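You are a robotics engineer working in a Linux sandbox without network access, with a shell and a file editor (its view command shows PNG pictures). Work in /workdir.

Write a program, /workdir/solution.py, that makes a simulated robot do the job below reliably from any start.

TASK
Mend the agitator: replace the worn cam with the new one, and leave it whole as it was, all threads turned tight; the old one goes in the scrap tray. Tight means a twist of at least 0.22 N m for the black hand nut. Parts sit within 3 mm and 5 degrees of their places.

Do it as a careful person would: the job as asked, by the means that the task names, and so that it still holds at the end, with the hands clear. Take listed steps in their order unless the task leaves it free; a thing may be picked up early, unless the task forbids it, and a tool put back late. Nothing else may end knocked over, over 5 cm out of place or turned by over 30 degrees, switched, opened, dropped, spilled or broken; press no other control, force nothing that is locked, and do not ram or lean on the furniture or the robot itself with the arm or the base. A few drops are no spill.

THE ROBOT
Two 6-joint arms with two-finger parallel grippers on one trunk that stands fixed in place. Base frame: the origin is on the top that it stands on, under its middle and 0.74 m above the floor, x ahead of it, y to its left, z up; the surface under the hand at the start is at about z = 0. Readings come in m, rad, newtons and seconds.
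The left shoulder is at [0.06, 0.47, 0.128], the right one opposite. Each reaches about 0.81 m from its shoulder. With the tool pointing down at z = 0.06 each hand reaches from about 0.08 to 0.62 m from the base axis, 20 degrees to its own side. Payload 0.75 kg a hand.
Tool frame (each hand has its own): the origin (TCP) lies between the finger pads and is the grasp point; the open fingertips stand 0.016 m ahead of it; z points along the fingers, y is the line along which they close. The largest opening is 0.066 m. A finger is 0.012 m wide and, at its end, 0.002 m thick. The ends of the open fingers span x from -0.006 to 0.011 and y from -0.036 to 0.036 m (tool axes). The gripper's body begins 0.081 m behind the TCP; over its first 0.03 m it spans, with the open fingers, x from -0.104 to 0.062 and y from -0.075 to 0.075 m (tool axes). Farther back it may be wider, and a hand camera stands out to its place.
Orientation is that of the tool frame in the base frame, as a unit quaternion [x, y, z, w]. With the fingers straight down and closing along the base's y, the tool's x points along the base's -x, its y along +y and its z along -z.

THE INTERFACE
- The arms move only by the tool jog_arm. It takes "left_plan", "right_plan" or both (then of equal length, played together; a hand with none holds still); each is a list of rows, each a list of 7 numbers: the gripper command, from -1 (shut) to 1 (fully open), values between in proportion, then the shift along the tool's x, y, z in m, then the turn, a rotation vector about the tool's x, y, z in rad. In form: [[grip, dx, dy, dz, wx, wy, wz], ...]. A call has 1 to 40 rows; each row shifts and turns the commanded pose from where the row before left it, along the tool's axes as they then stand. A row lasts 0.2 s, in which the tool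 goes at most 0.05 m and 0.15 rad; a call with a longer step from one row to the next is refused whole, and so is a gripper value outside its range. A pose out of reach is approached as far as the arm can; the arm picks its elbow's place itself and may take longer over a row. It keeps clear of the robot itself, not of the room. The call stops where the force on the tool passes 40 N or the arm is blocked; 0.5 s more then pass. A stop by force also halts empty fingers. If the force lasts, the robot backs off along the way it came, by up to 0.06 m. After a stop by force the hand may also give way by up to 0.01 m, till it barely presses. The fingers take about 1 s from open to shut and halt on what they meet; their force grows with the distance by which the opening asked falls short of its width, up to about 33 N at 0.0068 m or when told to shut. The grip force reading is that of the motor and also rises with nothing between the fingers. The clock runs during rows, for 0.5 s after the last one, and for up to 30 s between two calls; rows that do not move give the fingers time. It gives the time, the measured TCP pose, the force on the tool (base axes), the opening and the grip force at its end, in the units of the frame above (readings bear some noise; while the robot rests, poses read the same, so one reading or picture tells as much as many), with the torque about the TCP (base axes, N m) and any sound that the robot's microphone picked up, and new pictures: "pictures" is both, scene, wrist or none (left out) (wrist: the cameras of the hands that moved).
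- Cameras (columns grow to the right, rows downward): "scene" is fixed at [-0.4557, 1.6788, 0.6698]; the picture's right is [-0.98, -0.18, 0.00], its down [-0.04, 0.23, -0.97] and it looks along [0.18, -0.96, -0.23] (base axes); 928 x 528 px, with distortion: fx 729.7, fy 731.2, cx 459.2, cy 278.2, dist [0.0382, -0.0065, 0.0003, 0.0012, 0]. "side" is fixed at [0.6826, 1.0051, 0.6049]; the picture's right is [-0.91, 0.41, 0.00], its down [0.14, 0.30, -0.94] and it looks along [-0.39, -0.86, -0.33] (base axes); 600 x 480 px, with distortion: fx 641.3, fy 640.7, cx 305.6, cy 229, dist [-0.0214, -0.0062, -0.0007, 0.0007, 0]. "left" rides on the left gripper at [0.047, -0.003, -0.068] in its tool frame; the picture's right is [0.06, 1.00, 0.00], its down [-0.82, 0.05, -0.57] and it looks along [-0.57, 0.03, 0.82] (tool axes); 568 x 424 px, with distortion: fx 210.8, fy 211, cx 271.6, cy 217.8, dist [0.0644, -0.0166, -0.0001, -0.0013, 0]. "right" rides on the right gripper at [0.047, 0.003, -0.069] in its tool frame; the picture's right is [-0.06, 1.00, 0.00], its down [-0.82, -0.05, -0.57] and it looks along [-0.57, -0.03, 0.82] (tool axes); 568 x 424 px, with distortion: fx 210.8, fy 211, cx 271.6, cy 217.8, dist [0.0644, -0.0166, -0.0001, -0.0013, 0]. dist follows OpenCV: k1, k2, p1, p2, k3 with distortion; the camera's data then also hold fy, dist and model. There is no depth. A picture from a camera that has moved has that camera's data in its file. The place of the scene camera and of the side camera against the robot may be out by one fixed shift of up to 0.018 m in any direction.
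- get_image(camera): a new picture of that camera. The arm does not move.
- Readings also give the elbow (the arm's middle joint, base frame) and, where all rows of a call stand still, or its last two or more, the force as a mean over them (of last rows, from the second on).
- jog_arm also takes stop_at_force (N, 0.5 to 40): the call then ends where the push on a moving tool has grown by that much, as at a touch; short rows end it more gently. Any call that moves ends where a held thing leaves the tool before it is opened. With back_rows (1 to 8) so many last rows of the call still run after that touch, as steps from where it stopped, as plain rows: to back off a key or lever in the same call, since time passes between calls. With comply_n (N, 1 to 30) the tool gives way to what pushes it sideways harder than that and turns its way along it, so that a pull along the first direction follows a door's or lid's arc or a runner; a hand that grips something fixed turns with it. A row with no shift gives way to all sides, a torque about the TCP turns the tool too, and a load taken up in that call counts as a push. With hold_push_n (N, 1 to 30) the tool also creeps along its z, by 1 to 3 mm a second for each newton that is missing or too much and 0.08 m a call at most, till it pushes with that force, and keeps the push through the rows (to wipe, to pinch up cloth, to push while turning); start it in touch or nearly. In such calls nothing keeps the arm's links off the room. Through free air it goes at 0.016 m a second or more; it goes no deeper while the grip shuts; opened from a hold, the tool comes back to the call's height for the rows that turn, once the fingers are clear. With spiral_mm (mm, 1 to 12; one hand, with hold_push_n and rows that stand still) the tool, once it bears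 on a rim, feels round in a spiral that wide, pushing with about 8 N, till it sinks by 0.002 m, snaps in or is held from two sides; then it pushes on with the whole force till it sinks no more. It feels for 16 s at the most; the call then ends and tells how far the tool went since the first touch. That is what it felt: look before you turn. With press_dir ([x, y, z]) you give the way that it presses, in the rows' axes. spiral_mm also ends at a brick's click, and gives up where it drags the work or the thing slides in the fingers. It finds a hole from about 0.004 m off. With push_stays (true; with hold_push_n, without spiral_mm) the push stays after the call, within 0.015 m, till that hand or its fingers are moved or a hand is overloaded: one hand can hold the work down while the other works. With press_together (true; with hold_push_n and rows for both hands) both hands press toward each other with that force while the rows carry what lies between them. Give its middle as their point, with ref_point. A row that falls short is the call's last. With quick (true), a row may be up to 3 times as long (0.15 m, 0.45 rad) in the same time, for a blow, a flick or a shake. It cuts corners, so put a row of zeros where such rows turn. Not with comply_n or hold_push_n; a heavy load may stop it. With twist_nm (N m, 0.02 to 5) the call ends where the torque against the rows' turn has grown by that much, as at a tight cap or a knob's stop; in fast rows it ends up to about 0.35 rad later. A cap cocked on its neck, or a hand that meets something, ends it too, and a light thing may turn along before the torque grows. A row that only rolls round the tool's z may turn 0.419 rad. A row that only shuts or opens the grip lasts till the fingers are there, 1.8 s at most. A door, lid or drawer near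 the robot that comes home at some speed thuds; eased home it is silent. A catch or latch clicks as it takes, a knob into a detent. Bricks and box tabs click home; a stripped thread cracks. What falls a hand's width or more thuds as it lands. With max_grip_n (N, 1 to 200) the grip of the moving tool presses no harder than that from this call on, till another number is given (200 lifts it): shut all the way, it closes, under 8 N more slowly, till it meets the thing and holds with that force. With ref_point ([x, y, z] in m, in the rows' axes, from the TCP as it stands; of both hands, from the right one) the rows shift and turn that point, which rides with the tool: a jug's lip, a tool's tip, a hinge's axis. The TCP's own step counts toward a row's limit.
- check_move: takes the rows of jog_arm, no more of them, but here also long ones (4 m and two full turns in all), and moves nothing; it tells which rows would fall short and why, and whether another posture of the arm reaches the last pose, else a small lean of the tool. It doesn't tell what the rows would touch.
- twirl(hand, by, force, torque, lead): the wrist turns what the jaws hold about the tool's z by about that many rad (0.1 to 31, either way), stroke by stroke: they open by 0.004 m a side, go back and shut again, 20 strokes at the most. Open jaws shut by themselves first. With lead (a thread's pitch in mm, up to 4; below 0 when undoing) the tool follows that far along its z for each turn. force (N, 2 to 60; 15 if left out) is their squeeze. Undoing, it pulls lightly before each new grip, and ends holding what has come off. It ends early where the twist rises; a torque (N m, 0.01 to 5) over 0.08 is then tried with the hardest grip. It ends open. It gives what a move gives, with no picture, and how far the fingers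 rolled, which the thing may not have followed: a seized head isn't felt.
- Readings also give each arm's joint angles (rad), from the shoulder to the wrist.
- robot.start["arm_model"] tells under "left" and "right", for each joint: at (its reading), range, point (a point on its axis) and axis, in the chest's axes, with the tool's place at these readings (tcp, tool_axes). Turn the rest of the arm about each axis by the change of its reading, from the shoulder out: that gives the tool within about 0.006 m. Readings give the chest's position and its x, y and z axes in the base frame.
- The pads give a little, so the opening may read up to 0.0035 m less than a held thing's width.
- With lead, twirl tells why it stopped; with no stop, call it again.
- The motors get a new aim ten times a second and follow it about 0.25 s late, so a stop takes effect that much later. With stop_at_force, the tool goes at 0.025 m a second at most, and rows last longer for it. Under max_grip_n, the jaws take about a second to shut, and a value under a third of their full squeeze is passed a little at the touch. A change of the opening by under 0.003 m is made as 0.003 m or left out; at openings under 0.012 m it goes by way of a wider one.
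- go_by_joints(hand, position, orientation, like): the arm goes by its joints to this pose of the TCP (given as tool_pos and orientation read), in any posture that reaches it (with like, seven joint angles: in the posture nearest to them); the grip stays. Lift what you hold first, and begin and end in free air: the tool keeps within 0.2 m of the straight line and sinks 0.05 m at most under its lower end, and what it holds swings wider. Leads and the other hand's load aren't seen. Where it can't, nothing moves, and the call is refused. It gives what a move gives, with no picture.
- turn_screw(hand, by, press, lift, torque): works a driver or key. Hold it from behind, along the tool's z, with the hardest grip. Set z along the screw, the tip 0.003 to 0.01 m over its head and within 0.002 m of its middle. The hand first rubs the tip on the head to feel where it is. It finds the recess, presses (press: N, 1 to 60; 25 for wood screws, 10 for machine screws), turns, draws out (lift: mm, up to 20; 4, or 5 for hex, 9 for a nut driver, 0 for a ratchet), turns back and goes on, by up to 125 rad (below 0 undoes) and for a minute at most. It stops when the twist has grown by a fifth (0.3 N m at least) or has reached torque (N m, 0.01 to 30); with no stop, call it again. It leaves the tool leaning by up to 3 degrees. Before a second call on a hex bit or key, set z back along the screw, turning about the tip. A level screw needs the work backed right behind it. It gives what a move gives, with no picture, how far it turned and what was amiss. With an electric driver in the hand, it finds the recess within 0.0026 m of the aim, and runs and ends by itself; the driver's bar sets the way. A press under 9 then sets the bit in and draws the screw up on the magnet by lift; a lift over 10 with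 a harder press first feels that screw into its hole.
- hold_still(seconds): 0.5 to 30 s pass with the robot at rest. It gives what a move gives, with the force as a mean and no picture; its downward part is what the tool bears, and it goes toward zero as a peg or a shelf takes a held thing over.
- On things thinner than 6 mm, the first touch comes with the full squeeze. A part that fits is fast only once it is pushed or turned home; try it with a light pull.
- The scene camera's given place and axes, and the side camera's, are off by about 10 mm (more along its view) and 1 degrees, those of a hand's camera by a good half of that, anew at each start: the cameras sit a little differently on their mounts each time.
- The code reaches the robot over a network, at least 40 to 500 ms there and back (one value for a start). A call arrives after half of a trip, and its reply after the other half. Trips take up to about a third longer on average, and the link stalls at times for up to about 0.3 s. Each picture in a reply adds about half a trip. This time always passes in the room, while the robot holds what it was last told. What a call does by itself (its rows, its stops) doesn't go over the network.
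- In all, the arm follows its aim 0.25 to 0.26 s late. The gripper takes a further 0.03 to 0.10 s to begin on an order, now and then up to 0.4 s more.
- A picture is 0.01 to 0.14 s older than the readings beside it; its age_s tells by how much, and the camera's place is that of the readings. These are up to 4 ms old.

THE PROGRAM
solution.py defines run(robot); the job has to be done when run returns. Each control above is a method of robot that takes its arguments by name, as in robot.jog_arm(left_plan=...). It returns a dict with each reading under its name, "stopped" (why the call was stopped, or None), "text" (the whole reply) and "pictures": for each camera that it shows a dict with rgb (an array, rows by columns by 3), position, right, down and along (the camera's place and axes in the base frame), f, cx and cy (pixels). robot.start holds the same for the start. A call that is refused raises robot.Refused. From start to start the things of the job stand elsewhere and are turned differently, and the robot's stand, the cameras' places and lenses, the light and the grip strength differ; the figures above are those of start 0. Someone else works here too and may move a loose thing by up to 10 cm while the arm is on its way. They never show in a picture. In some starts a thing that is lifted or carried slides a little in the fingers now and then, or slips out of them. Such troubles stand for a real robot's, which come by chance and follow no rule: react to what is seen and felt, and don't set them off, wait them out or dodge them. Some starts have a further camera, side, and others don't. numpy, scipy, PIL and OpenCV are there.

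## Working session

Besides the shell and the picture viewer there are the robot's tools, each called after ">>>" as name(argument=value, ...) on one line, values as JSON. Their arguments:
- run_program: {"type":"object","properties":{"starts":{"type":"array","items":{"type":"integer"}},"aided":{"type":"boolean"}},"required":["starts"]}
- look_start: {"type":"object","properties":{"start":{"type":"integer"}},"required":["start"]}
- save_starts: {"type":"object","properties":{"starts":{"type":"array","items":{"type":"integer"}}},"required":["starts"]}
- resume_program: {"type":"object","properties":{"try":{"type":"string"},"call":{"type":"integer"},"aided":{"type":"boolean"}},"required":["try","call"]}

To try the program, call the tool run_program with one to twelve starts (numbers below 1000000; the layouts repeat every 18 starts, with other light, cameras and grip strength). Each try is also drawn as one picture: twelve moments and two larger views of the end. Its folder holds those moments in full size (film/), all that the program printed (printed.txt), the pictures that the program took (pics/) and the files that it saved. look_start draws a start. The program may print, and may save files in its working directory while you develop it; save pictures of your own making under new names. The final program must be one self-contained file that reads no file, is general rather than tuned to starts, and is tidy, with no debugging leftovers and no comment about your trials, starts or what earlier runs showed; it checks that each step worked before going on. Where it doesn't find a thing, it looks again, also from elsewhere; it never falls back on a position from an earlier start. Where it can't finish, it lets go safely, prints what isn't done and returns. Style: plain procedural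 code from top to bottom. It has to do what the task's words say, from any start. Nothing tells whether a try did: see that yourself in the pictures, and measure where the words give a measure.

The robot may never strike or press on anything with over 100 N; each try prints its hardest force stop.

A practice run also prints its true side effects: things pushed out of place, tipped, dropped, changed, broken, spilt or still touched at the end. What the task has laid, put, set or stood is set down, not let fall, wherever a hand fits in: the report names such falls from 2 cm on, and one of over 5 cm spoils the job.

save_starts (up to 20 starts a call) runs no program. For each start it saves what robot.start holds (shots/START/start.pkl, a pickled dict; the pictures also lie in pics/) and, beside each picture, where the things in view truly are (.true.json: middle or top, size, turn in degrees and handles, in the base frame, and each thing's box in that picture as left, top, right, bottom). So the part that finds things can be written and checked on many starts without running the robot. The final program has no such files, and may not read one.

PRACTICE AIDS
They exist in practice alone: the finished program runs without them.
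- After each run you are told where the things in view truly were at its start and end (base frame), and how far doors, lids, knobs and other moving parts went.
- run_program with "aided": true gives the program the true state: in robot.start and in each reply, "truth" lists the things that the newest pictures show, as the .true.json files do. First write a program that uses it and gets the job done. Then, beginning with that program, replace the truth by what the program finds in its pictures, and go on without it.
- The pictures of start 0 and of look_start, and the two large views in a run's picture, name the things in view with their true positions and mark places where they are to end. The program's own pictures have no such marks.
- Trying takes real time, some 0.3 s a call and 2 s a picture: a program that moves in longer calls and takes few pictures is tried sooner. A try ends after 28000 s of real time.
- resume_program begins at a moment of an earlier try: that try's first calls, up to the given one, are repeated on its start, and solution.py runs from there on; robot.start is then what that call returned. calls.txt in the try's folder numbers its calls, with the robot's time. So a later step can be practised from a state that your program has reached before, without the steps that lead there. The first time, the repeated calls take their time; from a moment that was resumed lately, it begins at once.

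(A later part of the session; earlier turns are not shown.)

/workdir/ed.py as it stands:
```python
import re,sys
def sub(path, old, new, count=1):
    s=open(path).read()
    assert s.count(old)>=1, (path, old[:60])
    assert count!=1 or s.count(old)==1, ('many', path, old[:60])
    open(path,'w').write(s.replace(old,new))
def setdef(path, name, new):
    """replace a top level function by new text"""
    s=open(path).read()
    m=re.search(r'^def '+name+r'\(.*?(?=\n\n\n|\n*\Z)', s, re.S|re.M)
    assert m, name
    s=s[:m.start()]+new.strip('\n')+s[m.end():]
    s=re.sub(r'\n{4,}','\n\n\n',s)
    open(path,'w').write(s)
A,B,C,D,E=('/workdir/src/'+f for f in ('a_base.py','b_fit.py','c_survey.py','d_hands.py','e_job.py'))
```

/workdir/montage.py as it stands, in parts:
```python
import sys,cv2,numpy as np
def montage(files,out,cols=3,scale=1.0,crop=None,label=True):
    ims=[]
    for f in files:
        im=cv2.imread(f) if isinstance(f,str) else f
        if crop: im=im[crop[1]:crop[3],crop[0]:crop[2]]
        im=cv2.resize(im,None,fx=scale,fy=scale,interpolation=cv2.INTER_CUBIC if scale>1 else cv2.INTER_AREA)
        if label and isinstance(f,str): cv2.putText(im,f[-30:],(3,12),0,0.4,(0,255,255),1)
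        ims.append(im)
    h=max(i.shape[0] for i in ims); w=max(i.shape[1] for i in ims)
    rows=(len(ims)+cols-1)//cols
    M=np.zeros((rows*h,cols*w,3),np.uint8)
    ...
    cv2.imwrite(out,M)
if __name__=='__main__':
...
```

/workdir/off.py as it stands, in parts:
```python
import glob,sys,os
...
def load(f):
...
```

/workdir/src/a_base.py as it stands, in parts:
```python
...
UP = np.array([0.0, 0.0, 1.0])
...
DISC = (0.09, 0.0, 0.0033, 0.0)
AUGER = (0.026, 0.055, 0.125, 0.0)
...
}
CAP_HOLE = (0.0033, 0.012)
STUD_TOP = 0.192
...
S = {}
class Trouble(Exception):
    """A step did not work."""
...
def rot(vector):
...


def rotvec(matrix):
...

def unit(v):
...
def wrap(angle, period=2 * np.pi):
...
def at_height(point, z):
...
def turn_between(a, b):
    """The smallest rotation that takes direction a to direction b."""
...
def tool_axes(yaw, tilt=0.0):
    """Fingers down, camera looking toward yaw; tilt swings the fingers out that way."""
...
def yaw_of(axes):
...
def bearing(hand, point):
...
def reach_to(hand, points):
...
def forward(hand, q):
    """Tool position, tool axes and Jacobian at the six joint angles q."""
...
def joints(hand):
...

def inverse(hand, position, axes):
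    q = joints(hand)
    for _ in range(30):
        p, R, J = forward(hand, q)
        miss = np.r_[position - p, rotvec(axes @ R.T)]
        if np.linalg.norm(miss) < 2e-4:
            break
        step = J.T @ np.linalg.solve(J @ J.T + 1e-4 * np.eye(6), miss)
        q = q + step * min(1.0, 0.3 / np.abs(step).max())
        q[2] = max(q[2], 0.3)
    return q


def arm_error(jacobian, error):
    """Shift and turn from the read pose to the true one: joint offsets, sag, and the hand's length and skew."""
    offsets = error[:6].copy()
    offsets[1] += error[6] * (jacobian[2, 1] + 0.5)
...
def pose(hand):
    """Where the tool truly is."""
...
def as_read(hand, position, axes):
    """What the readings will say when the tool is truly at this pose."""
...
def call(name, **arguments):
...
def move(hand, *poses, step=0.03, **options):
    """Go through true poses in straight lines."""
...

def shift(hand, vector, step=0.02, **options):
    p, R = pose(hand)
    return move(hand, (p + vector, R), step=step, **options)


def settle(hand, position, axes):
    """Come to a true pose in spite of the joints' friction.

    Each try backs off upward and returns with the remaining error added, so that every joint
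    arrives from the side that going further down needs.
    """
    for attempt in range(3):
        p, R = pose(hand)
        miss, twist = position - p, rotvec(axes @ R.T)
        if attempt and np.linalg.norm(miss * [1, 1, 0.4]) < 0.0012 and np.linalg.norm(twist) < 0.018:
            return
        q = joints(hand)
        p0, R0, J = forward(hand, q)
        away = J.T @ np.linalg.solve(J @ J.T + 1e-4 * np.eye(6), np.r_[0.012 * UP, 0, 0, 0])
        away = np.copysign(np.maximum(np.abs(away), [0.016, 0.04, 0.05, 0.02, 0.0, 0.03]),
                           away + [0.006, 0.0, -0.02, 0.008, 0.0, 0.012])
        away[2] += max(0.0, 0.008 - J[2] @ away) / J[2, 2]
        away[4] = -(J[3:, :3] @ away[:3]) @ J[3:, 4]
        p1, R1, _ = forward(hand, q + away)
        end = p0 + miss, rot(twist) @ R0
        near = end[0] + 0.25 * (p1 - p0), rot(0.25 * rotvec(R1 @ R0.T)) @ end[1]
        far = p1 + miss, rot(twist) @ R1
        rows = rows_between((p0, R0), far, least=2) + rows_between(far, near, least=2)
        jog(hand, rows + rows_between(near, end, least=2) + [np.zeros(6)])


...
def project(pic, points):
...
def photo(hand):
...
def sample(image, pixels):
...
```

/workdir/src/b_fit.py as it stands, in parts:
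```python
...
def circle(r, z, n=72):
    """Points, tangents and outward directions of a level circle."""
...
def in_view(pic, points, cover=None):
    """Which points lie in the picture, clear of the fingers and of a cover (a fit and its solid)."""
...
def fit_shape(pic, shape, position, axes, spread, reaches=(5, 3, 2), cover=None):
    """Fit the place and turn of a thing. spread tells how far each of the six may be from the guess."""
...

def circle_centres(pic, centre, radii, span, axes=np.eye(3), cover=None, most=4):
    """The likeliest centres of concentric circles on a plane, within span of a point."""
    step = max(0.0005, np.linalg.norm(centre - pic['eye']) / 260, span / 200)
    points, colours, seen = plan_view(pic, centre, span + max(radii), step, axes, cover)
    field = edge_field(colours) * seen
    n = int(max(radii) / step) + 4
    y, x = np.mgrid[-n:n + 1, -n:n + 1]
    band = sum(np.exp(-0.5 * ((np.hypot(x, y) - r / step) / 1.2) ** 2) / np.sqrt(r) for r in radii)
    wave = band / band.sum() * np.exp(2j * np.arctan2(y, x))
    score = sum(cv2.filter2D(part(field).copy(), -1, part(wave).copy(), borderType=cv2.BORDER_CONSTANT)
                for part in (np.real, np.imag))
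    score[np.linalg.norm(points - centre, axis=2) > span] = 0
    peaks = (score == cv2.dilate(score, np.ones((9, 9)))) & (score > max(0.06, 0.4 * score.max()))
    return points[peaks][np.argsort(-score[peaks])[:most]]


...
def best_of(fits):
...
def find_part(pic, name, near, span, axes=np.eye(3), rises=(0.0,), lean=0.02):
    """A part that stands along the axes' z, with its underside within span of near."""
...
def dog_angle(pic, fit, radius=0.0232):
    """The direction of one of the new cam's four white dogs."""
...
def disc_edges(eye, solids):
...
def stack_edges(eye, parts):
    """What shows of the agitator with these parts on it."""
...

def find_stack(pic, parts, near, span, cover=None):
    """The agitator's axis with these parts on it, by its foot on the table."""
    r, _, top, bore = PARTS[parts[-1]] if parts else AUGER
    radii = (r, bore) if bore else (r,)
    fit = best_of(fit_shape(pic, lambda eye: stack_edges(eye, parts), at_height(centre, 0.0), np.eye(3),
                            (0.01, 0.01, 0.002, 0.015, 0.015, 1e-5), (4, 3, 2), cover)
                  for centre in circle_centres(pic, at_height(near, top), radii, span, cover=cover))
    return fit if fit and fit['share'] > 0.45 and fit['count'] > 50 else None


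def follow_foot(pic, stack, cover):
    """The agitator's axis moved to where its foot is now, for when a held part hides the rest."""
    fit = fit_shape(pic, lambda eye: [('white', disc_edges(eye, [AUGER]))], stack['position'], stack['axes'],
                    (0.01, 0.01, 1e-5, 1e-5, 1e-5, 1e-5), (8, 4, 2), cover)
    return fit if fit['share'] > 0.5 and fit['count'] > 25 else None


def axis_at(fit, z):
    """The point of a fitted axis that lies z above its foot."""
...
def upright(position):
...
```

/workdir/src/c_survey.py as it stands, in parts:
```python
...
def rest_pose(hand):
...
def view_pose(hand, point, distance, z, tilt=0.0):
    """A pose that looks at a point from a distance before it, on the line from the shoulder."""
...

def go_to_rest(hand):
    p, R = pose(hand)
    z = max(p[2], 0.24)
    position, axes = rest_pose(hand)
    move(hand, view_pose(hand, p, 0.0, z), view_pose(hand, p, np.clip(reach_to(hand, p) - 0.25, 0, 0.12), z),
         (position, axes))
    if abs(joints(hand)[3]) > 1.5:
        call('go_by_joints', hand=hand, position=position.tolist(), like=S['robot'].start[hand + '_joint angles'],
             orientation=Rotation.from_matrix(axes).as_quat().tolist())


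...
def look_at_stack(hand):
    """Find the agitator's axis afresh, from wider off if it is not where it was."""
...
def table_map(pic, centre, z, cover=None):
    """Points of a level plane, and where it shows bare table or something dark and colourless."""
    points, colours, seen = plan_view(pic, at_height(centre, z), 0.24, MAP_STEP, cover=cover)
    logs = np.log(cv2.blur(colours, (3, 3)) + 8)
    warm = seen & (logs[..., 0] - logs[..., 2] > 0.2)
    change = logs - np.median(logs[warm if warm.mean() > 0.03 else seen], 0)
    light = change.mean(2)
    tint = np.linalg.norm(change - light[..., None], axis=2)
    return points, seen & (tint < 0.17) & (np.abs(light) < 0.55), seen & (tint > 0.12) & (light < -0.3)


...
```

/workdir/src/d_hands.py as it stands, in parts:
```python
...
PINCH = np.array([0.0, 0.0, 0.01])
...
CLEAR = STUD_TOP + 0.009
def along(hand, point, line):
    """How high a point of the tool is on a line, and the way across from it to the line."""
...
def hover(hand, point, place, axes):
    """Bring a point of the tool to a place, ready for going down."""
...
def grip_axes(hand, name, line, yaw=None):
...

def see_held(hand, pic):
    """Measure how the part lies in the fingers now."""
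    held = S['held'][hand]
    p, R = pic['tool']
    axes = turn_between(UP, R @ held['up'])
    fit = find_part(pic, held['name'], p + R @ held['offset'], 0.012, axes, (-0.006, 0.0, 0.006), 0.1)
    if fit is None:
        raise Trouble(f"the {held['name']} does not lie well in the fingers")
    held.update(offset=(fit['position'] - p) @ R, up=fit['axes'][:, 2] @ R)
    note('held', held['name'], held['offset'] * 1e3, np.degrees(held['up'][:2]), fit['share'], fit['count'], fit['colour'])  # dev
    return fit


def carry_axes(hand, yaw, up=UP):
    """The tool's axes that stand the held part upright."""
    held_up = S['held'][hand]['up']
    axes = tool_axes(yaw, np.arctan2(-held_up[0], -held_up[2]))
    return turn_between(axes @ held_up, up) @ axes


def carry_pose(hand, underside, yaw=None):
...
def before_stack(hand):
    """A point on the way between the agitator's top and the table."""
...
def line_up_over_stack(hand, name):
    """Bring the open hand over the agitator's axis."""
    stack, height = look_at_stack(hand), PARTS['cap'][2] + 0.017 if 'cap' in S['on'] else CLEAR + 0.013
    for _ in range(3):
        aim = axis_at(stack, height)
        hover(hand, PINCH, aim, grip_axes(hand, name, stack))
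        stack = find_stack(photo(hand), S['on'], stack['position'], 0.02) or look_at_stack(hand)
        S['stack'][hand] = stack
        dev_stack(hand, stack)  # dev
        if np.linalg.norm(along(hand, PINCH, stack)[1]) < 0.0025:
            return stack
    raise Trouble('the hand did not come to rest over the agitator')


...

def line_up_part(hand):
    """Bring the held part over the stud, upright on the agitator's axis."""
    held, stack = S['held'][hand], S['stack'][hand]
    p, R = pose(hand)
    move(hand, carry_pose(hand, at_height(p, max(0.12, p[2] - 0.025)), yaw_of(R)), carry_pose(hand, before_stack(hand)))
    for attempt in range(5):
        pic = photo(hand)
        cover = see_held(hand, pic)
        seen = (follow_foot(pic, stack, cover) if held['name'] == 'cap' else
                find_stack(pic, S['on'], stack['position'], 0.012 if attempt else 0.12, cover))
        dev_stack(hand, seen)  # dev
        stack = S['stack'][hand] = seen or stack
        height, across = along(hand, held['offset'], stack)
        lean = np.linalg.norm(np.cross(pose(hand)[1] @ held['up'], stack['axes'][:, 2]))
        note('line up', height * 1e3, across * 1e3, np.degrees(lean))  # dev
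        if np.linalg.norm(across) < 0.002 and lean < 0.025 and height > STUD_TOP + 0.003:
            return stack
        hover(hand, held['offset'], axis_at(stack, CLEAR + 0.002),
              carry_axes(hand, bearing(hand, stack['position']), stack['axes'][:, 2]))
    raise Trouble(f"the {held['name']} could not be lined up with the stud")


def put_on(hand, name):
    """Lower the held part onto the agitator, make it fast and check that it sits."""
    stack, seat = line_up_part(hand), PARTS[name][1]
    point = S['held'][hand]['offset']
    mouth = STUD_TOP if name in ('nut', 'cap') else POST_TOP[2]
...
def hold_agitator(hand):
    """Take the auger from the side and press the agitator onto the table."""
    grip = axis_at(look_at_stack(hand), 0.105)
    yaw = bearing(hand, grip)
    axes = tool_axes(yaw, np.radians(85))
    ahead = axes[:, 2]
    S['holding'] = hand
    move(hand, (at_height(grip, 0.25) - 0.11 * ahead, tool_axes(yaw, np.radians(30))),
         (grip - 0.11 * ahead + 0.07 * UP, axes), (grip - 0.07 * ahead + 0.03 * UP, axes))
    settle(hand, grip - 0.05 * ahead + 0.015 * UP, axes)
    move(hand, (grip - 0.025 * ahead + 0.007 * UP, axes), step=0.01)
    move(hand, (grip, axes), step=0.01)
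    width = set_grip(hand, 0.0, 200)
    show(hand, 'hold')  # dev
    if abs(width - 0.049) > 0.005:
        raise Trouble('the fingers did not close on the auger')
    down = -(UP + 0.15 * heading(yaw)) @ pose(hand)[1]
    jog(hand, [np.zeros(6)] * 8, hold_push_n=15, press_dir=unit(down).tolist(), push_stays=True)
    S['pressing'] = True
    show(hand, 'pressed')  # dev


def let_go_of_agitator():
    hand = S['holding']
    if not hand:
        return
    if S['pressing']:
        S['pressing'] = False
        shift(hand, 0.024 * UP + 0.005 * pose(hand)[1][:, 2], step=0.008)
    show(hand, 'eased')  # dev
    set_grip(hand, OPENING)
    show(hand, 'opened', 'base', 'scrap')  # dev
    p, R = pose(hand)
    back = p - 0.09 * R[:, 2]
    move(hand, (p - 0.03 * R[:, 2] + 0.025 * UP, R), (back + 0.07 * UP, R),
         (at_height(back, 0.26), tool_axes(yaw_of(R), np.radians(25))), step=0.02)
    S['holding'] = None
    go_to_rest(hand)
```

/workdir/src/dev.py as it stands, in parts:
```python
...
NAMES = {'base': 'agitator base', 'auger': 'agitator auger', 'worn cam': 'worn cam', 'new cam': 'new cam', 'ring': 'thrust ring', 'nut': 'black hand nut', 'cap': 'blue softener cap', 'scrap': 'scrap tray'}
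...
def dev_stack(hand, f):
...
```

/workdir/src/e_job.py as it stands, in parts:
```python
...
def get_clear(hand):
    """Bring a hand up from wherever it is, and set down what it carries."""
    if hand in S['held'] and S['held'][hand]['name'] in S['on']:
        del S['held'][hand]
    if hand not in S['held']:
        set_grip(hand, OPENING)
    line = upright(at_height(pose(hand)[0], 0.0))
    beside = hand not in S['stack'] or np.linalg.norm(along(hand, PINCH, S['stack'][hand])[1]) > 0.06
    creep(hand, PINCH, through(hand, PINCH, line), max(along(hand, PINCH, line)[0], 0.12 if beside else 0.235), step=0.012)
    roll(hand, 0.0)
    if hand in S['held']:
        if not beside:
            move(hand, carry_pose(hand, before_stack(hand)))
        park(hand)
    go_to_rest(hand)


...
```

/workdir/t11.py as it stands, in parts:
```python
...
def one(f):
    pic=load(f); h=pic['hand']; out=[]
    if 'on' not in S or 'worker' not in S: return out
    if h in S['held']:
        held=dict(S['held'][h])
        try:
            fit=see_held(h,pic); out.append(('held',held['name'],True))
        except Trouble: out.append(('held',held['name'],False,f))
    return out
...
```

View /workdir/v/a.png

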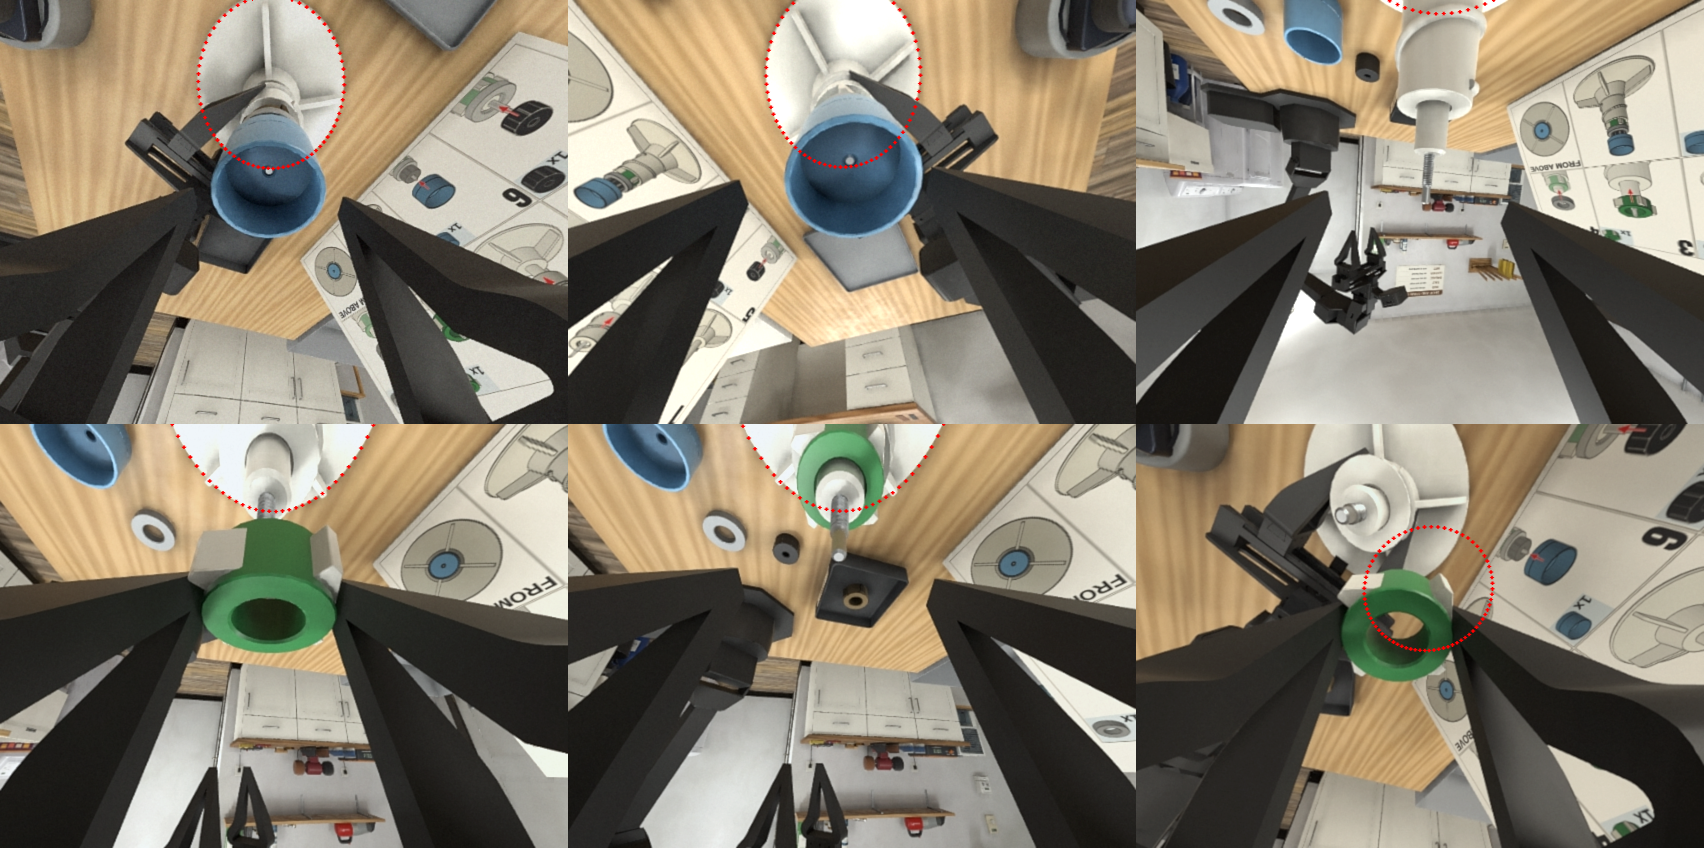

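View /workdir/runs/025_start54/film.png

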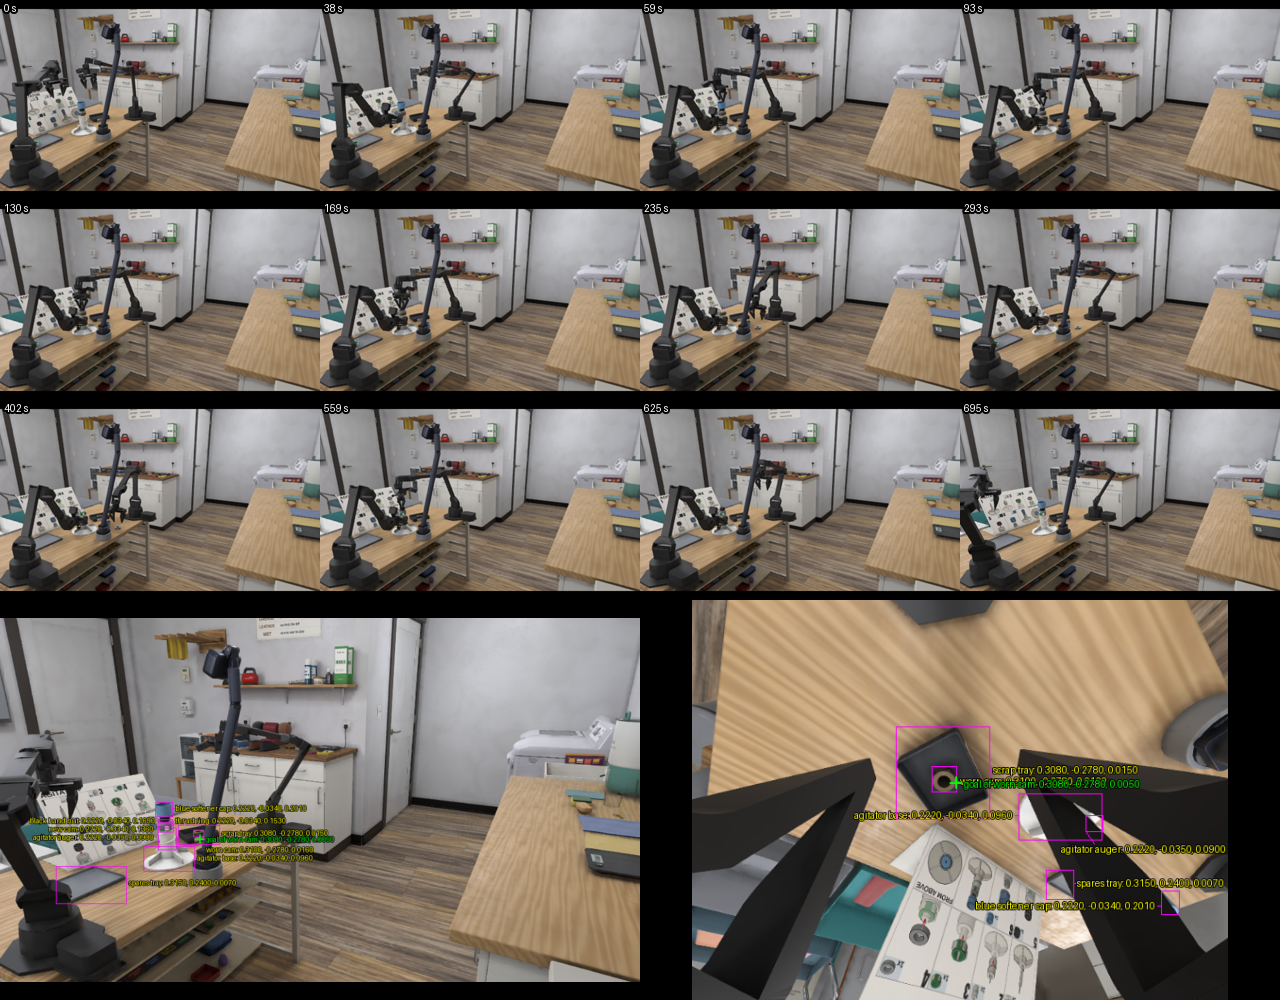

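```bash
cd /workdir && ls runs/025_start54 | grep -v "^p[0-9]" | head -30; ls shots/0 shots/0/pics; python3 -c "
import json
d=json.load(open([__import__('glob').glob('shots/0/pics/*left*.true.json')][0][0]))
print(json.dumps(d)[:2500])"
```

```text
calls.txt
dbg.txt
film
film.png
pics
printed.txt
solution.py
state_130.pkl
state_168.pkl
state_217.pkl
state_24.pkl
state_286.pkl
state_349.pkl
state_458.pkl
state_508.pkl
state_63.pkl
shots/0:
pics
start.pkl

shots/0/pics:
000_left.json
000_left.png
000_left.true.json
000_right.json
000_right.png
000_right.true.json
000_scene.json
000_scene.png
000_scene.true.json
000_side.json
000_side.png
000_side.true.json
{"time_s": 0.0, "things": [{"name": "agitator base", "centre": [0.218, -0.028, 0.096], "size": [0.18, 0.18, 0.192], "yaw": -53.0, "tilt": 0, "foot_top_z": [0.0, 0.192], "box": [114, -9, 273, 123]}, {"name": "agitator auger", "centre": [0.218, -0.028, 0.09], "size": [0.052, 0.049, 0.07], "yaw": -53.0, "tilt": 0, "foot_top_z": [0.055, 0.125], "box": [164, -7, 217, 78]}, {"name": "new cam", "centre": [0.295, 0.285, 0.016], "size": [0.052, 0.052, 0.022], "yaw": -90.0, "tilt": 0, "foot_top_z": [0.005, 0.027], "box": [396, 105, 441, 146]}, {"name": "thrust ring", "centre": [0.218, -0.028, 0.153], "size": [0.048, 0.046, 0.012], "yaw": -53.0, "tilt": 0, "foot_top_z": [0.147, 0.159], "box": [162, -7, 188, 72]}, {"name": "black hand nut", "centre": [0.218, -0.028, 0.169], "size": [0.034, 0.032, 0.021], "yaw": -53.0, "tilt": 0, "foot_top_z": [0.159, 0.18]}, {"name": "blue softener cap", "centre": [0.218, -0.028, 0.201], "size": [0.056, 0.053, 0.04], "yaw": -53.0, "tilt": 0, "foot_top_z": [0.181, 0.221], "box": [19, -9, 178, 84]}, {"name": "worn cam", "centre": [0.218, -0.028, 0.136], "size": [0.047, 0.047, 0.022], "yaw": -53.0, "tilt":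 0, "foot_top_z": [0.125, 0.147], "box": [168, -4, 193, 66]}, {"name": "scrap tray", "top": [0.308, -0.278, 0.005], "size": [0.134, 0.114], "yaw": -115.0}, {"name": "scrap tray", "centre": [0.308, -0.278, 0.015], "size": [0.14, 0.12, 0.03], "yaw": -115.0, "tilt": 0, "foot_top_z": [0.0, 0.03], "box": [-35, 34, 97, 170]}, {"name": "agitator leaflet", "centre": [0.53, -0.021, 0.133], "size": [0.42, 0.193, 0.265], "yaw": -95.0, "tilt": 0, "foot_top_z": [0.0, 0.265], "box": [2, 177, 346, 409]}, {"name": "spares tray", "centre": [0.315, 0.24, 0.007], "size": [0.2, 0.17, 0.014], "yaw": -90.0, "tilt": 0, "foot_top_z": [0.0, 0.014], "box": [310, 64, 480, 190]}]}
```

```bash
cd /workdir && python3 - <<'EOF'
import pickle,glob,numpy as np
w=lambda a,p=360:(a+p/2)%p-p/2
for r in sorted(glob.glob('runs/025_*')+glob.glob('runs/023_*')):
    out=[]
    for f in sorted(glob.glob(r+'/state_*.pkl'),key=lambda f:int(f.split('_')[-1][:-4])):
        s,d=pickle.load(open(f,'rb')); t=d['truth']
        b=t['agitator base']['yaw']
        out.append(f"{w(t['agitator auger']['yaw']-b):3.0f}"+(f"/{w(t['new cam']['yaw']-b):4.0f}" if s['done']>4 else f"/{w(t['worn cam']['yaw']-b):2.0f}" if s['done']<4 else ''))
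    print(r[5:],s['worker'][0],' '.join(out))
EOF
```

```text
023_start19 l   0/ 0
023_start20 r   0/ 0   0/ 0   0/ 0   0/ 0   0  -1/   6  -1/   6  -1/   6  -1/   6
023_start21 r   0/ 0   0/ 0  -1/-1  -1/-1  -1  -1/ -42   0/ -41   0/ -41   0/ -41
023_start22 r   0/ 0   0/ 0   0/ 0   0/ 0   0   1/ -40   2/ -39   2/ -39   2/ -39
023_start25 l   0/ 0   0/ 0   0/ 0   0/ 0   0   0/ -48   1/ -48   1/ -48   1/ -48
023_start26 r   0/ 0   0/ 0   0/ 0   0/ 0   0   0/ -24   0/ -23   0/ -23   0/ -23
023_start28 r   0/ 0   0/ 0   0/ 0   0/ 0   0  -1/  -9   0/  -8   0/  -8   0/  -8
023_start32 r   0/ 0   0/ 0   0/ 0   0/ 0   0   1/  -4   1/  -4   1/  -4   0/  -5
025_start54 r   0/ 0   0/ 0   0/ 0   0/ 0   0   1/ -70   0/ -70   1/ -70   1/ -70
025_start55 l   0/ 0   0/ 0   0/ 0   0/ 0   1   1/ -13   1/ -13   1/ -13   1/ -13
025_start59 r   0/ 0   0/ 0   0/ 0   0/ 0   0   0/ -49   1/ -48   1/ -48   1/ -48
025_start60 l   0/ 0   0/ 0   0/ 0   0/ 0  -1   0/ -10   0/ -10   0/ -10   0/ -10
025_start62 r   0/ 0   0/ 0   0/ 0   0/ 0   0   0/ -24   0/ -24   0/ -24   0/ -24
025_start63 r   0/ 0   0/ 0   0/ 0   0/ 0   0
025_start65 r   0/ 0   0/ 0   0/ 0   0/ 0   0   0/ -44   0/ -44   0/ -44   0/ -44
025_start66 r   0/ 0   0/ 0   0/ 0   0/ 0   0   0/ -19   3/ -17   3/ -16   3/ -16
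025_start67 l   0/ 0   1/ 1   0/ 0   0/ 0   0   1/ -28   2/ -29   3/ -27   3/ -27
025_start69 r   0/ 0
025_start70 l   0/ 0   0/ 0   0/ 0   0/ 0   0  -2/ -15  -2/ -15  -1/  15  -1/  15
025_start71 l   0/ 0   0/ 0   0/ 0   0/ 0   0  -1/ -37  -1/ -16  -1/ -16  -2/ -17
```

```bash
cd /workdir
python3 - <<'EOF'
exec(open('/workdir/ed.py').read())
setdef(A,'inverse','''
def inverse(hand, position, axes):
    """The joint angles for a pose, with the forearm the usual way up."""
    q = joints(hand)
    for _ in range(30):
        p, R, J = forward(hand, q)
        miss = np.r_[position - p, rotvec(axes @ R.T)]
        if np.linalg.norm(miss) < 2e-4:
            break
        step = J.T @ np.linalg.solve(J @ J.T + 1e-4 * np.eye(6), miss)
        q = q + step * min(1.0, 0.3 / np.abs(step).max())
        q[2] = max(q[2], 0.3)
    if np.cos(q[3]) < 0:
        q[3:] = q[3] + np.pi, -q[4], q[5] + np.pi
    return wrap(q)
''')
sub(A,'''def shift(hand, vector''','''def swing(hand, position, axes):
    """Go to a true pose by the joints, as is needed where the wrist passes through its straight posture."""
    p, R = as_read(hand, position, axes)
    like = np.array(S['reply'][hand + '_joint angles']) * [1, 1, 1, 1, 0, 0, 0]
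    reply = call('go_by_joints', hand=hand, position=p.tolist(), like=like.tolist(),
                 orientation=Rotation.from_matrix(R).as_quat().tolist())
    if reply['stopped']:
        raise Trouble(f"the {hand} arm was stopped: {reply['stopped']}")


def shift(hand, vector''')
setdef(C,'go_to_rest','''
def go_to_rest(hand):
    p, R = pose(hand)
    z = max(p[2], 0.24)
    if joints(hand)[4] < 0.4 or abs(joints(hand)[3]) > 1.5:
        swing(hand, *rest_pose(hand))
    else:
        move(hand, view_pose(hand, p, 0.0, z), view_pose(hand, p, np.clip(reach_to(hand, p) - 0.25, 0, 0.12), z),
             rest_pose(hand))
''')
sub(D,'''    move(hand, (at_height(grip, 0.25) - 0.11 * ahead, tool_axes(yaw, np.radians(30))),
         (grip - 0.11 * ahead + 0.07 * UP, axes), (grip - 0.07 * ahead + 0.03 * UP, axes))
''','''    move(hand, (at_height(grip, 0.25) - 0.13 * ahead, tool_axes(yaw, np.radians(20))))
    swing(hand, grip - 0.11 * ahead + 0.07 * UP, axes)
    move(hand, (grip - 0.07 * ahead + 0.03 * UP, axes))
''')
sub(D,'''    back = p - 0.09 * R[:, 2]
    move(hand, (p - 0.03 * R[:, 2] + 0.025 * UP, R), (back + 0.07 * UP, R),
         (at_height(back, 0.26), tool_axes(yaw_of(R), np.radians(25))), step=0.02)
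''','''    move(hand, (p - 0.03 * R[:, 2] + 0.025 * UP, R), (p - 0.1 * R[:, 2] + 0.07 * UP, R), step=0.02)
''')
setdef(B,'find_stack','''
def fit_foot(pic, stack, cover=None):
    """The agitator's axis moved to where its foot is now."""
    fit = fit_shape(pic, lambda eye: [('white', disc_edges(eye, [AUGER]))], stack['position'], stack['axes'],
                    (0.01, 0.01, 1e-5 if cover else 0.001, 1e-5, 1e-5, 1e-5), (8, 4, 2), cover)
    return fit if fit['share'] > 0.5 and fit['count'] >= 15 else None


def fit_stack(pic, parts, near, cover=None):
    """The agitator's axis with these parts on it. The foot, which stands out best, is fitted first."""
    foot = fit_foot(pic, upright(at_height(near, 0.0)), cover)
    fit = foot and fit_shape(pic, lambda eye: stack_edges(eye, parts), foot['position'], np.eye(3),
                             (0.003, 0.003, 0.002, 0.005, 0.005, 1e-5), (4, 3, 2), cover)
    return fit if fit and fit['share'] > 0.5 else None


def find_stack(pic, parts, near, span):
    centres = circle_centres(pic, at_height(near, DISC[2]), DISC[:1], span, most=8)
    fit = best_of(fit_stack(pic, parts, centre) for centre in [near, *centres])
    return fit if fit and fit['count'] > 60 else None
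''')
setdef(B,'follow_foot','')
sub(B,"def circle_centres(pic, centre, radii, span, axes=np.eye(3), cover=None, most=4):","def circle_centres(pic, centre, radii, span, axes=np.eye(3), most=4):")
sub(B,"span + max(radii), step, axes, cover)","span + max(radii), step, axes)")
setdef(D,'see_held','''
def see_held(hand, pic):
    """Measure how the part lies in the fingers now; it may have slid or swung between them."""
    held = S['held'][hand]
    p, R = pic['tool']

    def search(swings, span, rises):
        return best_of(find_part(pic, held['name'], p + R @ held['offset'], span,
                                 turn_between(UP, R @ rot([0, swung, 0]) @ held['up']), rises, 0.1) for swung in swings)

    fit = search([0.0], 0.012, (-0.006, 0.0, 0.006))
    if fit is None or fit['share'] < 0.55:
        fit = best_of([fit, search(np.radians([-45, -30, -15, 0, 15, 30, 45]), 0.025, (-0.016, -0.008, 0.0, 0.008))])
    if fit is None:
        raise Trouble(f"the {held['name']} does not lie well in the fingers")
    held.update(offset=(fit['position'] - p) @ R, up=fit['axes'][:, 2] @ R)
    note('held', held['name'], held['offset'] * 1e3, np.degrees(held['up'][:2]), fit['share'], fit['count'], fit['colour'])  # dev
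    return dict(fit, solid=(max(fit['solid'][0], DOG_RADIUS * (held['name'] == 'new cam')), *fit['solid'][1:]))
''')
sub(A,"CAP_HOLE = ","DOG_RADIUS = 0.026\nCAP_HOLE = ")
setdef(D,'line_up_part','''
def line_up_part(hand):
    """Bring the held part over the stud, upright on the agitator's axis."""
    held, stack = S['held'][hand], S['stack'][hand]
    p, R = pose(hand)
    move(hand, carry_pose(hand, at_height(p, max(0.12, p[2] - 0.025)), yaw_of(R)), carry_pose(hand, before_stack(hand)))
    seen = None
    for tries in range(6):
        pic = photo(hand)
        cover = see_held(hand, pic)
        fit = fit_foot(pic, stack, cover) if held['name'] == 'cap' else fit_stack(pic, S['on'], stack['position'], cover)
        dev_stack(hand, fit)  # dev
        seen = fit or seen
        if tries and not seen:
            raise Trouble('the agitator is no longer where it was')
        stack = S['stack'][hand] = seen or stack
        height, across = along(hand, held['offset'], stack)
        lean = np.linalg.norm(np.cross(pose(hand)[1] @ held['up'], stack['axes'][:, 2]))
        note('line up', height * 1e3, across * 1e3, np.degrees(lean))  # dev
        patience = 1 + 0.4 * max(0, tries - 1)
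        if np.linalg.norm(across) < 0.002 * patience and lean < 0.025 * patience and height > STUD_TOP + 0.003:
            return stack
        hover(hand, held['offset'], axis_at(stack, CLEAR + 0.002),
              carry_axes(hand, bearing(hand, stack['position']), stack['axes'][:, 2]))
    raise Trouble(f"the {held['name']} could not be lined up with the stud")
''')
sub(D,'''    for _ in range(3):
        aim = axis_at(stack, height)
        hover(hand, PINCH, aim, grip_axes(hand, name, stack))
        stack = find_stack(photo(hand), S['on'], stack['position'], 0.02) or look_at_stack(hand)
''','''    for tries in range(4):
        hover(hand, PINCH, axis_at(stack, height), grip_axes(hand, name, stack))
        stack = fit_stack(photo(hand), S['on'], stack['position']) or look_at_stack(hand)
''')
sub(D,"        if np.linalg.norm(along(hand, PINCH, stack)[1]) < 0.0025:","        if np.linalg.norm(along(hand, PINCH, stack)[1]) < 0.0025 + 0.0005 * tries:")
sub(A,"""        if attempt and np.linalg.norm(miss * [1, 1, 0.4])""","""        note('     settle', miss * 1e3, np.degrees(twist))  # dev
        if attempt and np.linalg.norm(miss * [1, 1, 0.4])""")
sub(C,"""    warm = seen & (logs[..., 0] - logs[..., 2] > 0.2)
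""","""    if seen.mean() < 0.1:
        raise Trouble('the table is out of view')
    warm = seen & (logs[..., 0] - logs[..., 2] > 0.2)
""")
EOF
cat > t13.py <<'EOF'
exec(open('off.py').read())
from multiprocessing import Pool
cv2.setNumThreads(0)
note=lambda *a: None
def one(f):
    pic=load(f); h=pic['hand']
    if 'on' not in S or len(S['stack'])<2: return None
    p,R=pic['tool']; st=S['stack'][h]
    if np.linalg.norm((p-st['position'])[:2])>.1 or p[2]<.2 or R[2,2]>-.5: return None
    if h in S['held']:
        cover=see_held(h,pic); b=None
        a=fit_foot(pic,st,cover) if S['held'][h]['name']=='cap' else fit_stack(pic,S['on'],st['position']+[.002,-.002,0],cover)
    else:
        a=fit_stack(pic,S['on'],st['position']+[.002,-.002,0]); b=find_stack(pic,S['on'],st['position']+[.03,-.04,0],.12)
    tb=np.array(pic['truth']['agitator base']['centre'])
    g=lambda x: None if x is None else dict(top=axis_at(x,.19)-tb,tilt=np.degrees(x['axes'][:2,2]),share=x['share'],count=x['count'],z=x['position'][2],foot=(0,x['count']))
    return dict(f=f,h=h,n=len(S['on']),held=S['held'].get(h,{}).get('name'),off=np.linalg.norm((p-st['position'])[:2]),a=g(a),b=g(b))
fs=[f for r in sorted(glob.glob('runs/025_*')+glob.glob('runs/023_*')) for f in sorted(glob.glob(r+'/p*.pkl')) if not ('start63' in f and int(f[-7:-4])>62) and not ('start70' in f and 54<int(f[-7:-4])<63)]
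with Pool(2) as p: res=[r for r in p.map(one,fs) if r]
pickle.dump(res,open('t13.pkl','wb'))
print([(r['f'][5:],r['n'],r['held']) for r in res if not r['a'] or not r['held'] and not r['b']])
EOF
time python3 t13.py; python3 t13b.py
```

```text
(0, 'new cam', np.False_)  n= 41 | none  2 err [1.05 6.   9.13] tilt [0.32 2.37] sh 0.69 | none  2 err [0.46 0.97 1.51] tilt [0.13 0.32] sh 0.73 foot 0.85 45
(0, 'new cam', np.True_)   n= 27 | none  4 err [0.7  2.16 2.4 ] tilt [0.04 0.09] sh 0.82 foot 0.68 35
(0, 'worn cam', np.True_)  n= 18 | none  0 err [0.67 1.26 2.12] tilt [0.06 0.15] sh 0.70 foot 0.73 46
(0, None, np.False_)       n= 36 | none  3 err [ 0.52  1.15 11.12] tilt [0.1  2.71] sh 0.55 | none  2 err [0.51 0.9  1.29] tilt [0.07 0.27] sh 0.56 foot 0.75 35
(0, None, np.True_)        n=  1 | none  0 err [3.09 3.09 3.09] tilt [0.65 0.65] sh 0.89
(1, 'ring', np.False_)     n= 22 | none  1 err [0.84 1.48 1.78] tilt [0.23 0.62] sh 0.70 | none  0 err [0.76 1.34 1.6 ] tilt [0.18 0.48] sh 0.69 foot 0.83 63
(1, 'ring', np.True_)      n= 35 | none 29 err [0.85 3.88 6.54] tilt [0.11 1.75] sh 0.68 | none  0 err [0.74 1.44 1.76] tilt [0.06 0.14] sh 0.62 foot 0.78 42
(1, None, np.False_)       n= 84 | none  0 err [0.43 0.82 1.41] tilt [0.12 0.4 ] sh 0.53 | none  2 err [0.39 0.81 1.49] tilt [0.1  0.28] sh 0.67 foot 0.77 41
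(2, 'nut', np.False_)      n= 30 | none  0 err [0.88 1.22 1.62] tilt [0.22 0.57] sh 0.62 | none  0 err [0.62 0.97 1.32] tilt [0.16 0.47] sh 0.66 foot 0.82 68
(2, 'nut', np.True_)       n= 36 | none  1 err [0.86 1.51 1.68] tilt [0.16 0.37] sh 0.79 | none  0 err [0.77 1.13 1.97] tilt [0.06 0.18] sh 0.78 foot 0.76 47
(2, None, np.False_)       n= 72 | none  0 err [0.55 1.08 1.71] tilt [0.15 0.54] sh 0.68 | none  0 err [0.49 1.01 1.83] tilt [0.12 0.46] sh 0.67 foot 0.70 69
(3, None, np.False_)       n= 73 | none  0 err [0.42 0.84 2.95] tilt [0.13 0.71] sh 0.54 | none  0 err [0.41 0.79 0.94] tilt [0.1  0.31] sh 0.63 foot 0.70 61
(4, None, np.False_)       n= 85 | none  0 err [0.46 0.88 1.48] tilt [0.14 0.33] sh 0.76 | none 12 err [0.45 0.86 1.06] tilt [0.13 0.31] sh 0.72 foot 0.61 57multiprocessing.pool.RemoteTraceback: 
"""
Traceback (most recent call last):
  File "/workdir/t13.py", line 11, in one
    cover=see_held(h,pic); b=None
  File "src", line 1122, in see_held
Trouble: the cap does not lie well in the fingers
"""

The above exception was the direct cause of the following exception:

Traceback (most recent call last):
  File "/workdir/t13.py", line 19, in <module>
    with Pool(2) as p: res=[r for r in p.map(one,fs) if r]
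                                       ~~~~~^^^^^^^^
Trouble: the cap does not lie well in the fingers

real	1m3.156s
user	1m46.864s
sys	0m6.375s
```

```bash
cd /workdir && python3 - <<'EOF'
s=open('t13.py').read()
s=s.replace("        cover=see_held(h,pic); b=None","        b=None\n        try: cover=see_held(h,pic)\n        except Trouble: print('no held',f); return None")
open('t13.py','w').write(s)
EOF
time python3 t13.py; python3 t13b.py | cut -c1-170
```

```text
no held runs/023_start19/p015.pkl
[('025_start55/p014.pkl', 4, None), ('025_start59/p011.pkl', 4, None), ('025_start59/p045.pkl', 1, None), ('025_start59/p046.pkl', 1, None), ('025_start60/p014.pkl', 4, None)]
(0, 'new cam', np.False_)  n= 41 | none  0 err [0.48 1.05 1.58] tilt [0.13 0.32] sh 0.57
(0, 'new cam', np.True_)   n= 23 | none  0 err [0.75 1.91 2.46] tilt [0.04 0.09] sh 0.82
(0, 'worn cam', np.True_)  n= 18 | none  0 err [0.68 1.27 2.24] tilt [0.06 0.14] sh 0.74
(0, None, np.False_)       n= 34 | none  0 err [0.34 0.85 1.29] tilt [0.07 0.27] sh 0.56 | none  0 err [0.34 0.85 1.29] tilt [0.07 0.27] sh 0.56 foot 0.00 120
(1, 'ring', np.False_)     n= 22 | none  0 err [0.8  1.33 1.63] tilt [0.18 0.47] sh 0.69
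(1, 'ring', np.True_)      n= 35 | none  0 err [0.77 1.44 1.77] tilt [0.06 0.17] sh 0.63
(1, None, np.False_)       n= 84 | none  0 err [0.42 0.83 1.42] tilt [0.09 0.28] sh 0.67 | none  2 err [0.42 0.82 1.42] tilt [0.1  0.28] sh 0.68 foot 0.00 187
(2, 'nut', np.False_)      n= 30 | none  0 err [0.56 0.99 1.31] tilt [0.15 0.46] sh 0.67
(2, 'nut', np.True_)       n= 36 | none  0 err [0.79 1.45 1.94] tilt [0.06 0.18] sh 0.78
(2, None, np.False_)       n= 72 | none  0 err [0.51 1.03 1.77] tilt [0.12 0.46] sh 0.67 | none  0 err [0.51 1.03 1.77] tilt [0.12 0.46] sh 0.67 foot 0.00 159
(3, 'cap', np.False_)      n= 23 | none  0 err [0.36 0.66 0.8 ] tilt [0.12 0.4 ] sh 0.84
(3, 'cap', np.True_)       n= 36 | none  0 err [0.81 1.86 2.18] tilt [0.14 0.4 ] sh 0.78
(3, None, np.False_)       n= 73 | none  0 err [0.4  0.76 1.  ] tilt [0.1  0.31] sh 0.63 | none  0 err [0.4  0.76 1.  ] tilt [0.1  0.31] sh 0.63 foot 0.00 179
(4, None, np.False_)       n= 85 | none  0 err [0.46 0.87 1.52] tilt [0.13 0.31] sh 0.74 | none  3 err [0.45 0.87 1.08] tilt [0.12 0.31] sh 0.72 foot 0.00 180
real	1m6.966s
user	2m4.009s
sys	0m5.650s
```

```bash
cd /workdir && cat > t14.py <<'EOF'
exec(open('off.py').read())
from multiprocessing import Pool
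cv2.setNumThreads(0)
note=lambda *a: None
def tell_cap(pic,fit):
    spot,around=(np.log(sample(pic['rgb'],project(pic,circle(r,0.04,16)[0]+fit['position']))+10) for r in (0.0015,0.008))
    d=pic['eye']-axis_at(fit,.04)
    return np.linalg.norm(spot.mean(0)-np.median(around,0)), np.degrees(np.arccos(unit(d)[2])), np.linalg.norm(d)
def tell_cam(pic,fit):
    d=pic['eye']-axis_at(fit,.02)
    return np.degrees(wrap(dog_angle(pic,fit,0.025)-dog_angle(pic,fit,0.0222),np.pi/2)), np.degrees(np.arccos(unit(d)[2])), np.linalg.norm(d)
def one(f):
    pic=load(f); out=[]
    if 'on' not in S or len(S['stack'])<2 or pic['hand'] in S['held']: return out
    for n,fn in (('cap',tell_cap),('new cam',tell_cam)):
        t=pic['truth'].get(NAMES[n])
        if not t or t['centre'][2]>.03 or 10<t['tilt']<170: continue
        c=np.array(t['centre'])
        if np.linalg.norm((c-pic['tool'][0])[:2])>.09 or not in_view(pic,c+circle(.03,0,8)[0]).all(): continue
        fit=find_part(pic,n,at_height(c,0),.04)
        if fit: out.append((n,t['tilt']>90,*fn(pic,fit),f))
    return out
fs=[f for r in sorted(glob.glob('runs/02[45]_*')) for f in sorted(glob.glob(r+'/p*.pkl'))]
with Pool(2) as p: res=sum(p.map(one,fs),[])
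pickle.dump(res,open('t14.pkl','wb'))
for n in ('cap','new cam'):
    for flip in (False,True):
        for near in (False,True):
            v=[r for r in res if r[0]==n and r[1]==flip and (r[4]<.2)==near]
            if v: print(n,flip,near,len(v),'tell',np.percentile([r[2] for r in v],[0,5,50,95,100]),'obl',np.percentile([r[3] for r in v],[0,50,100]))
print([(round(r[2],2),round(r[3])) for r in res if r[0]=='cap' and (r[1] or r[2]>.15)])
EOF
python3 t14.py
```

```text
cap False False 26 tell [0.02 0.02 0.19 1.42 2.11] obl [ 1.7  16.22 22.85]
cap False True 30 tell [0.   0.01 0.07 0.18 0.21] obl [17.78 26.74 58.57]
new cam False False 28 tell [2.38 2.67 3.77 4.74 4.82] obl [ 7.67 15.92 23.75]
new cam False True 30 tell [3.24 3.83 5.07 6.04 7.1 ] obl [18.5  23.48 43.64]
new cam True False 5 tell [-6.14 -5.84 -4.64 -3.7  -3.57] obl [ 8.33 11.79 12.19]
[(np.float32(0.51), 7), (np.float32(0.45), 6), (np.float32(0.21), 16), (np.float32(0.29), 17), (np.float32(0.48), 5), (np.float32(0.19), 19), (np.float32(0.17), 15), (np.float32(2.11), 2), (np.float32(1.73), 2), (np.float32(0.22), 23), (np.float32(0.16), 12), (np.float32(0.15), 27), (np.float32(0.39), 18), (np.float32(0.18), 16), (np.float32(0.17), 22), (np.float32(0.15), 25), (np.float32(0.21), 25), (np.float32(0.28), 18), (np.float32(0.18), 24), (np.float32(0.22), 16), (np.float32(0.17), 25), (np.float32(0.29), 17), (np.float32(0.17), 27)]
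```

```bash
cd /workdir && for r in runs/024_*; do grep DONE $r/dbg.txt | cut -c1-330; done
```

```text
[280 365s] DONE worn cam:[190, -241, 23] y-7 t70 | new cam:[51, 149, 11] y107 t0 | ring:[14, -176, 23] y-116 t90 | nut:[244, -239, 11] y-143 t0 | cap:[150, -272, 20] y3 t0 | base:[180, -118, 96] y-80 t0
[291 412s] DONE worn cam:[134, -98, 11] y160 t180 | new cam:[251, 119, 21] y-137 t90 | ring:[149, 130, 6] y-116 t180 | nut:[372, 104, 16] y29 t90 | cap:[187, 107, 27] y-119 t90 | base:[254, 13, 96] y-107 t0
[278 401s] DONE worn cam:[132, -111, 20] y-106 t151 | new cam:[295, 285, 16] y-90 t0 | ring:[57, -86, 6] y-115 t0 | nut:[-37, -150, 11] y29 t180 | cap:[169, -150, 20] y-78 t0 | base:[201, -6, 96] y-108 t0
[283 406s] DONE worn cam:[154, -155, 20] y-146 t90 | new cam:[238, 187, 17] y173 t178 | ring:[106, -126, 6] y172 t180 | nut:[241, -142, 15] y-169 t17 | cap:[214, -177, 28] y-67 t90 | base:[205, -54, 96] y-83 t0
[291 441s] DONE worn cam:[262, 30, 136] y-87 t0 | new cam:[245, 335, 16] y-90 t0 | ring:[262, 30, 153] y-87 t0 | nut:[116, 132, 92] y-150 t1 | cap:[3, 344, 27] y177 t90 | base:[262, 30, 96] y-87 t0
[272 451s] DONE worn cam:[191, -295, 11] y-22 t0 | new cam:[101, 248, 11] y-155 t180 | ring:[153, -111, 6] y11 t180 | nut:[83, -276, 11] y151 t180 | cap:[93, -337, 27] y100 t90 | base:[233, -29, 96] y-139 t0
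[294 464s] DONE worn cam:[242, -153, 21] y-92 t90 | new cam:[-17, -88, 11] y-141 t180 | ring:[158, 223, 11] y-80 t180 | nut:[316, 23, 16] y-68 t90 | cap:[98, 174, 20] y-91 t0 | base:[209, 7, 96] y-108 t0
```

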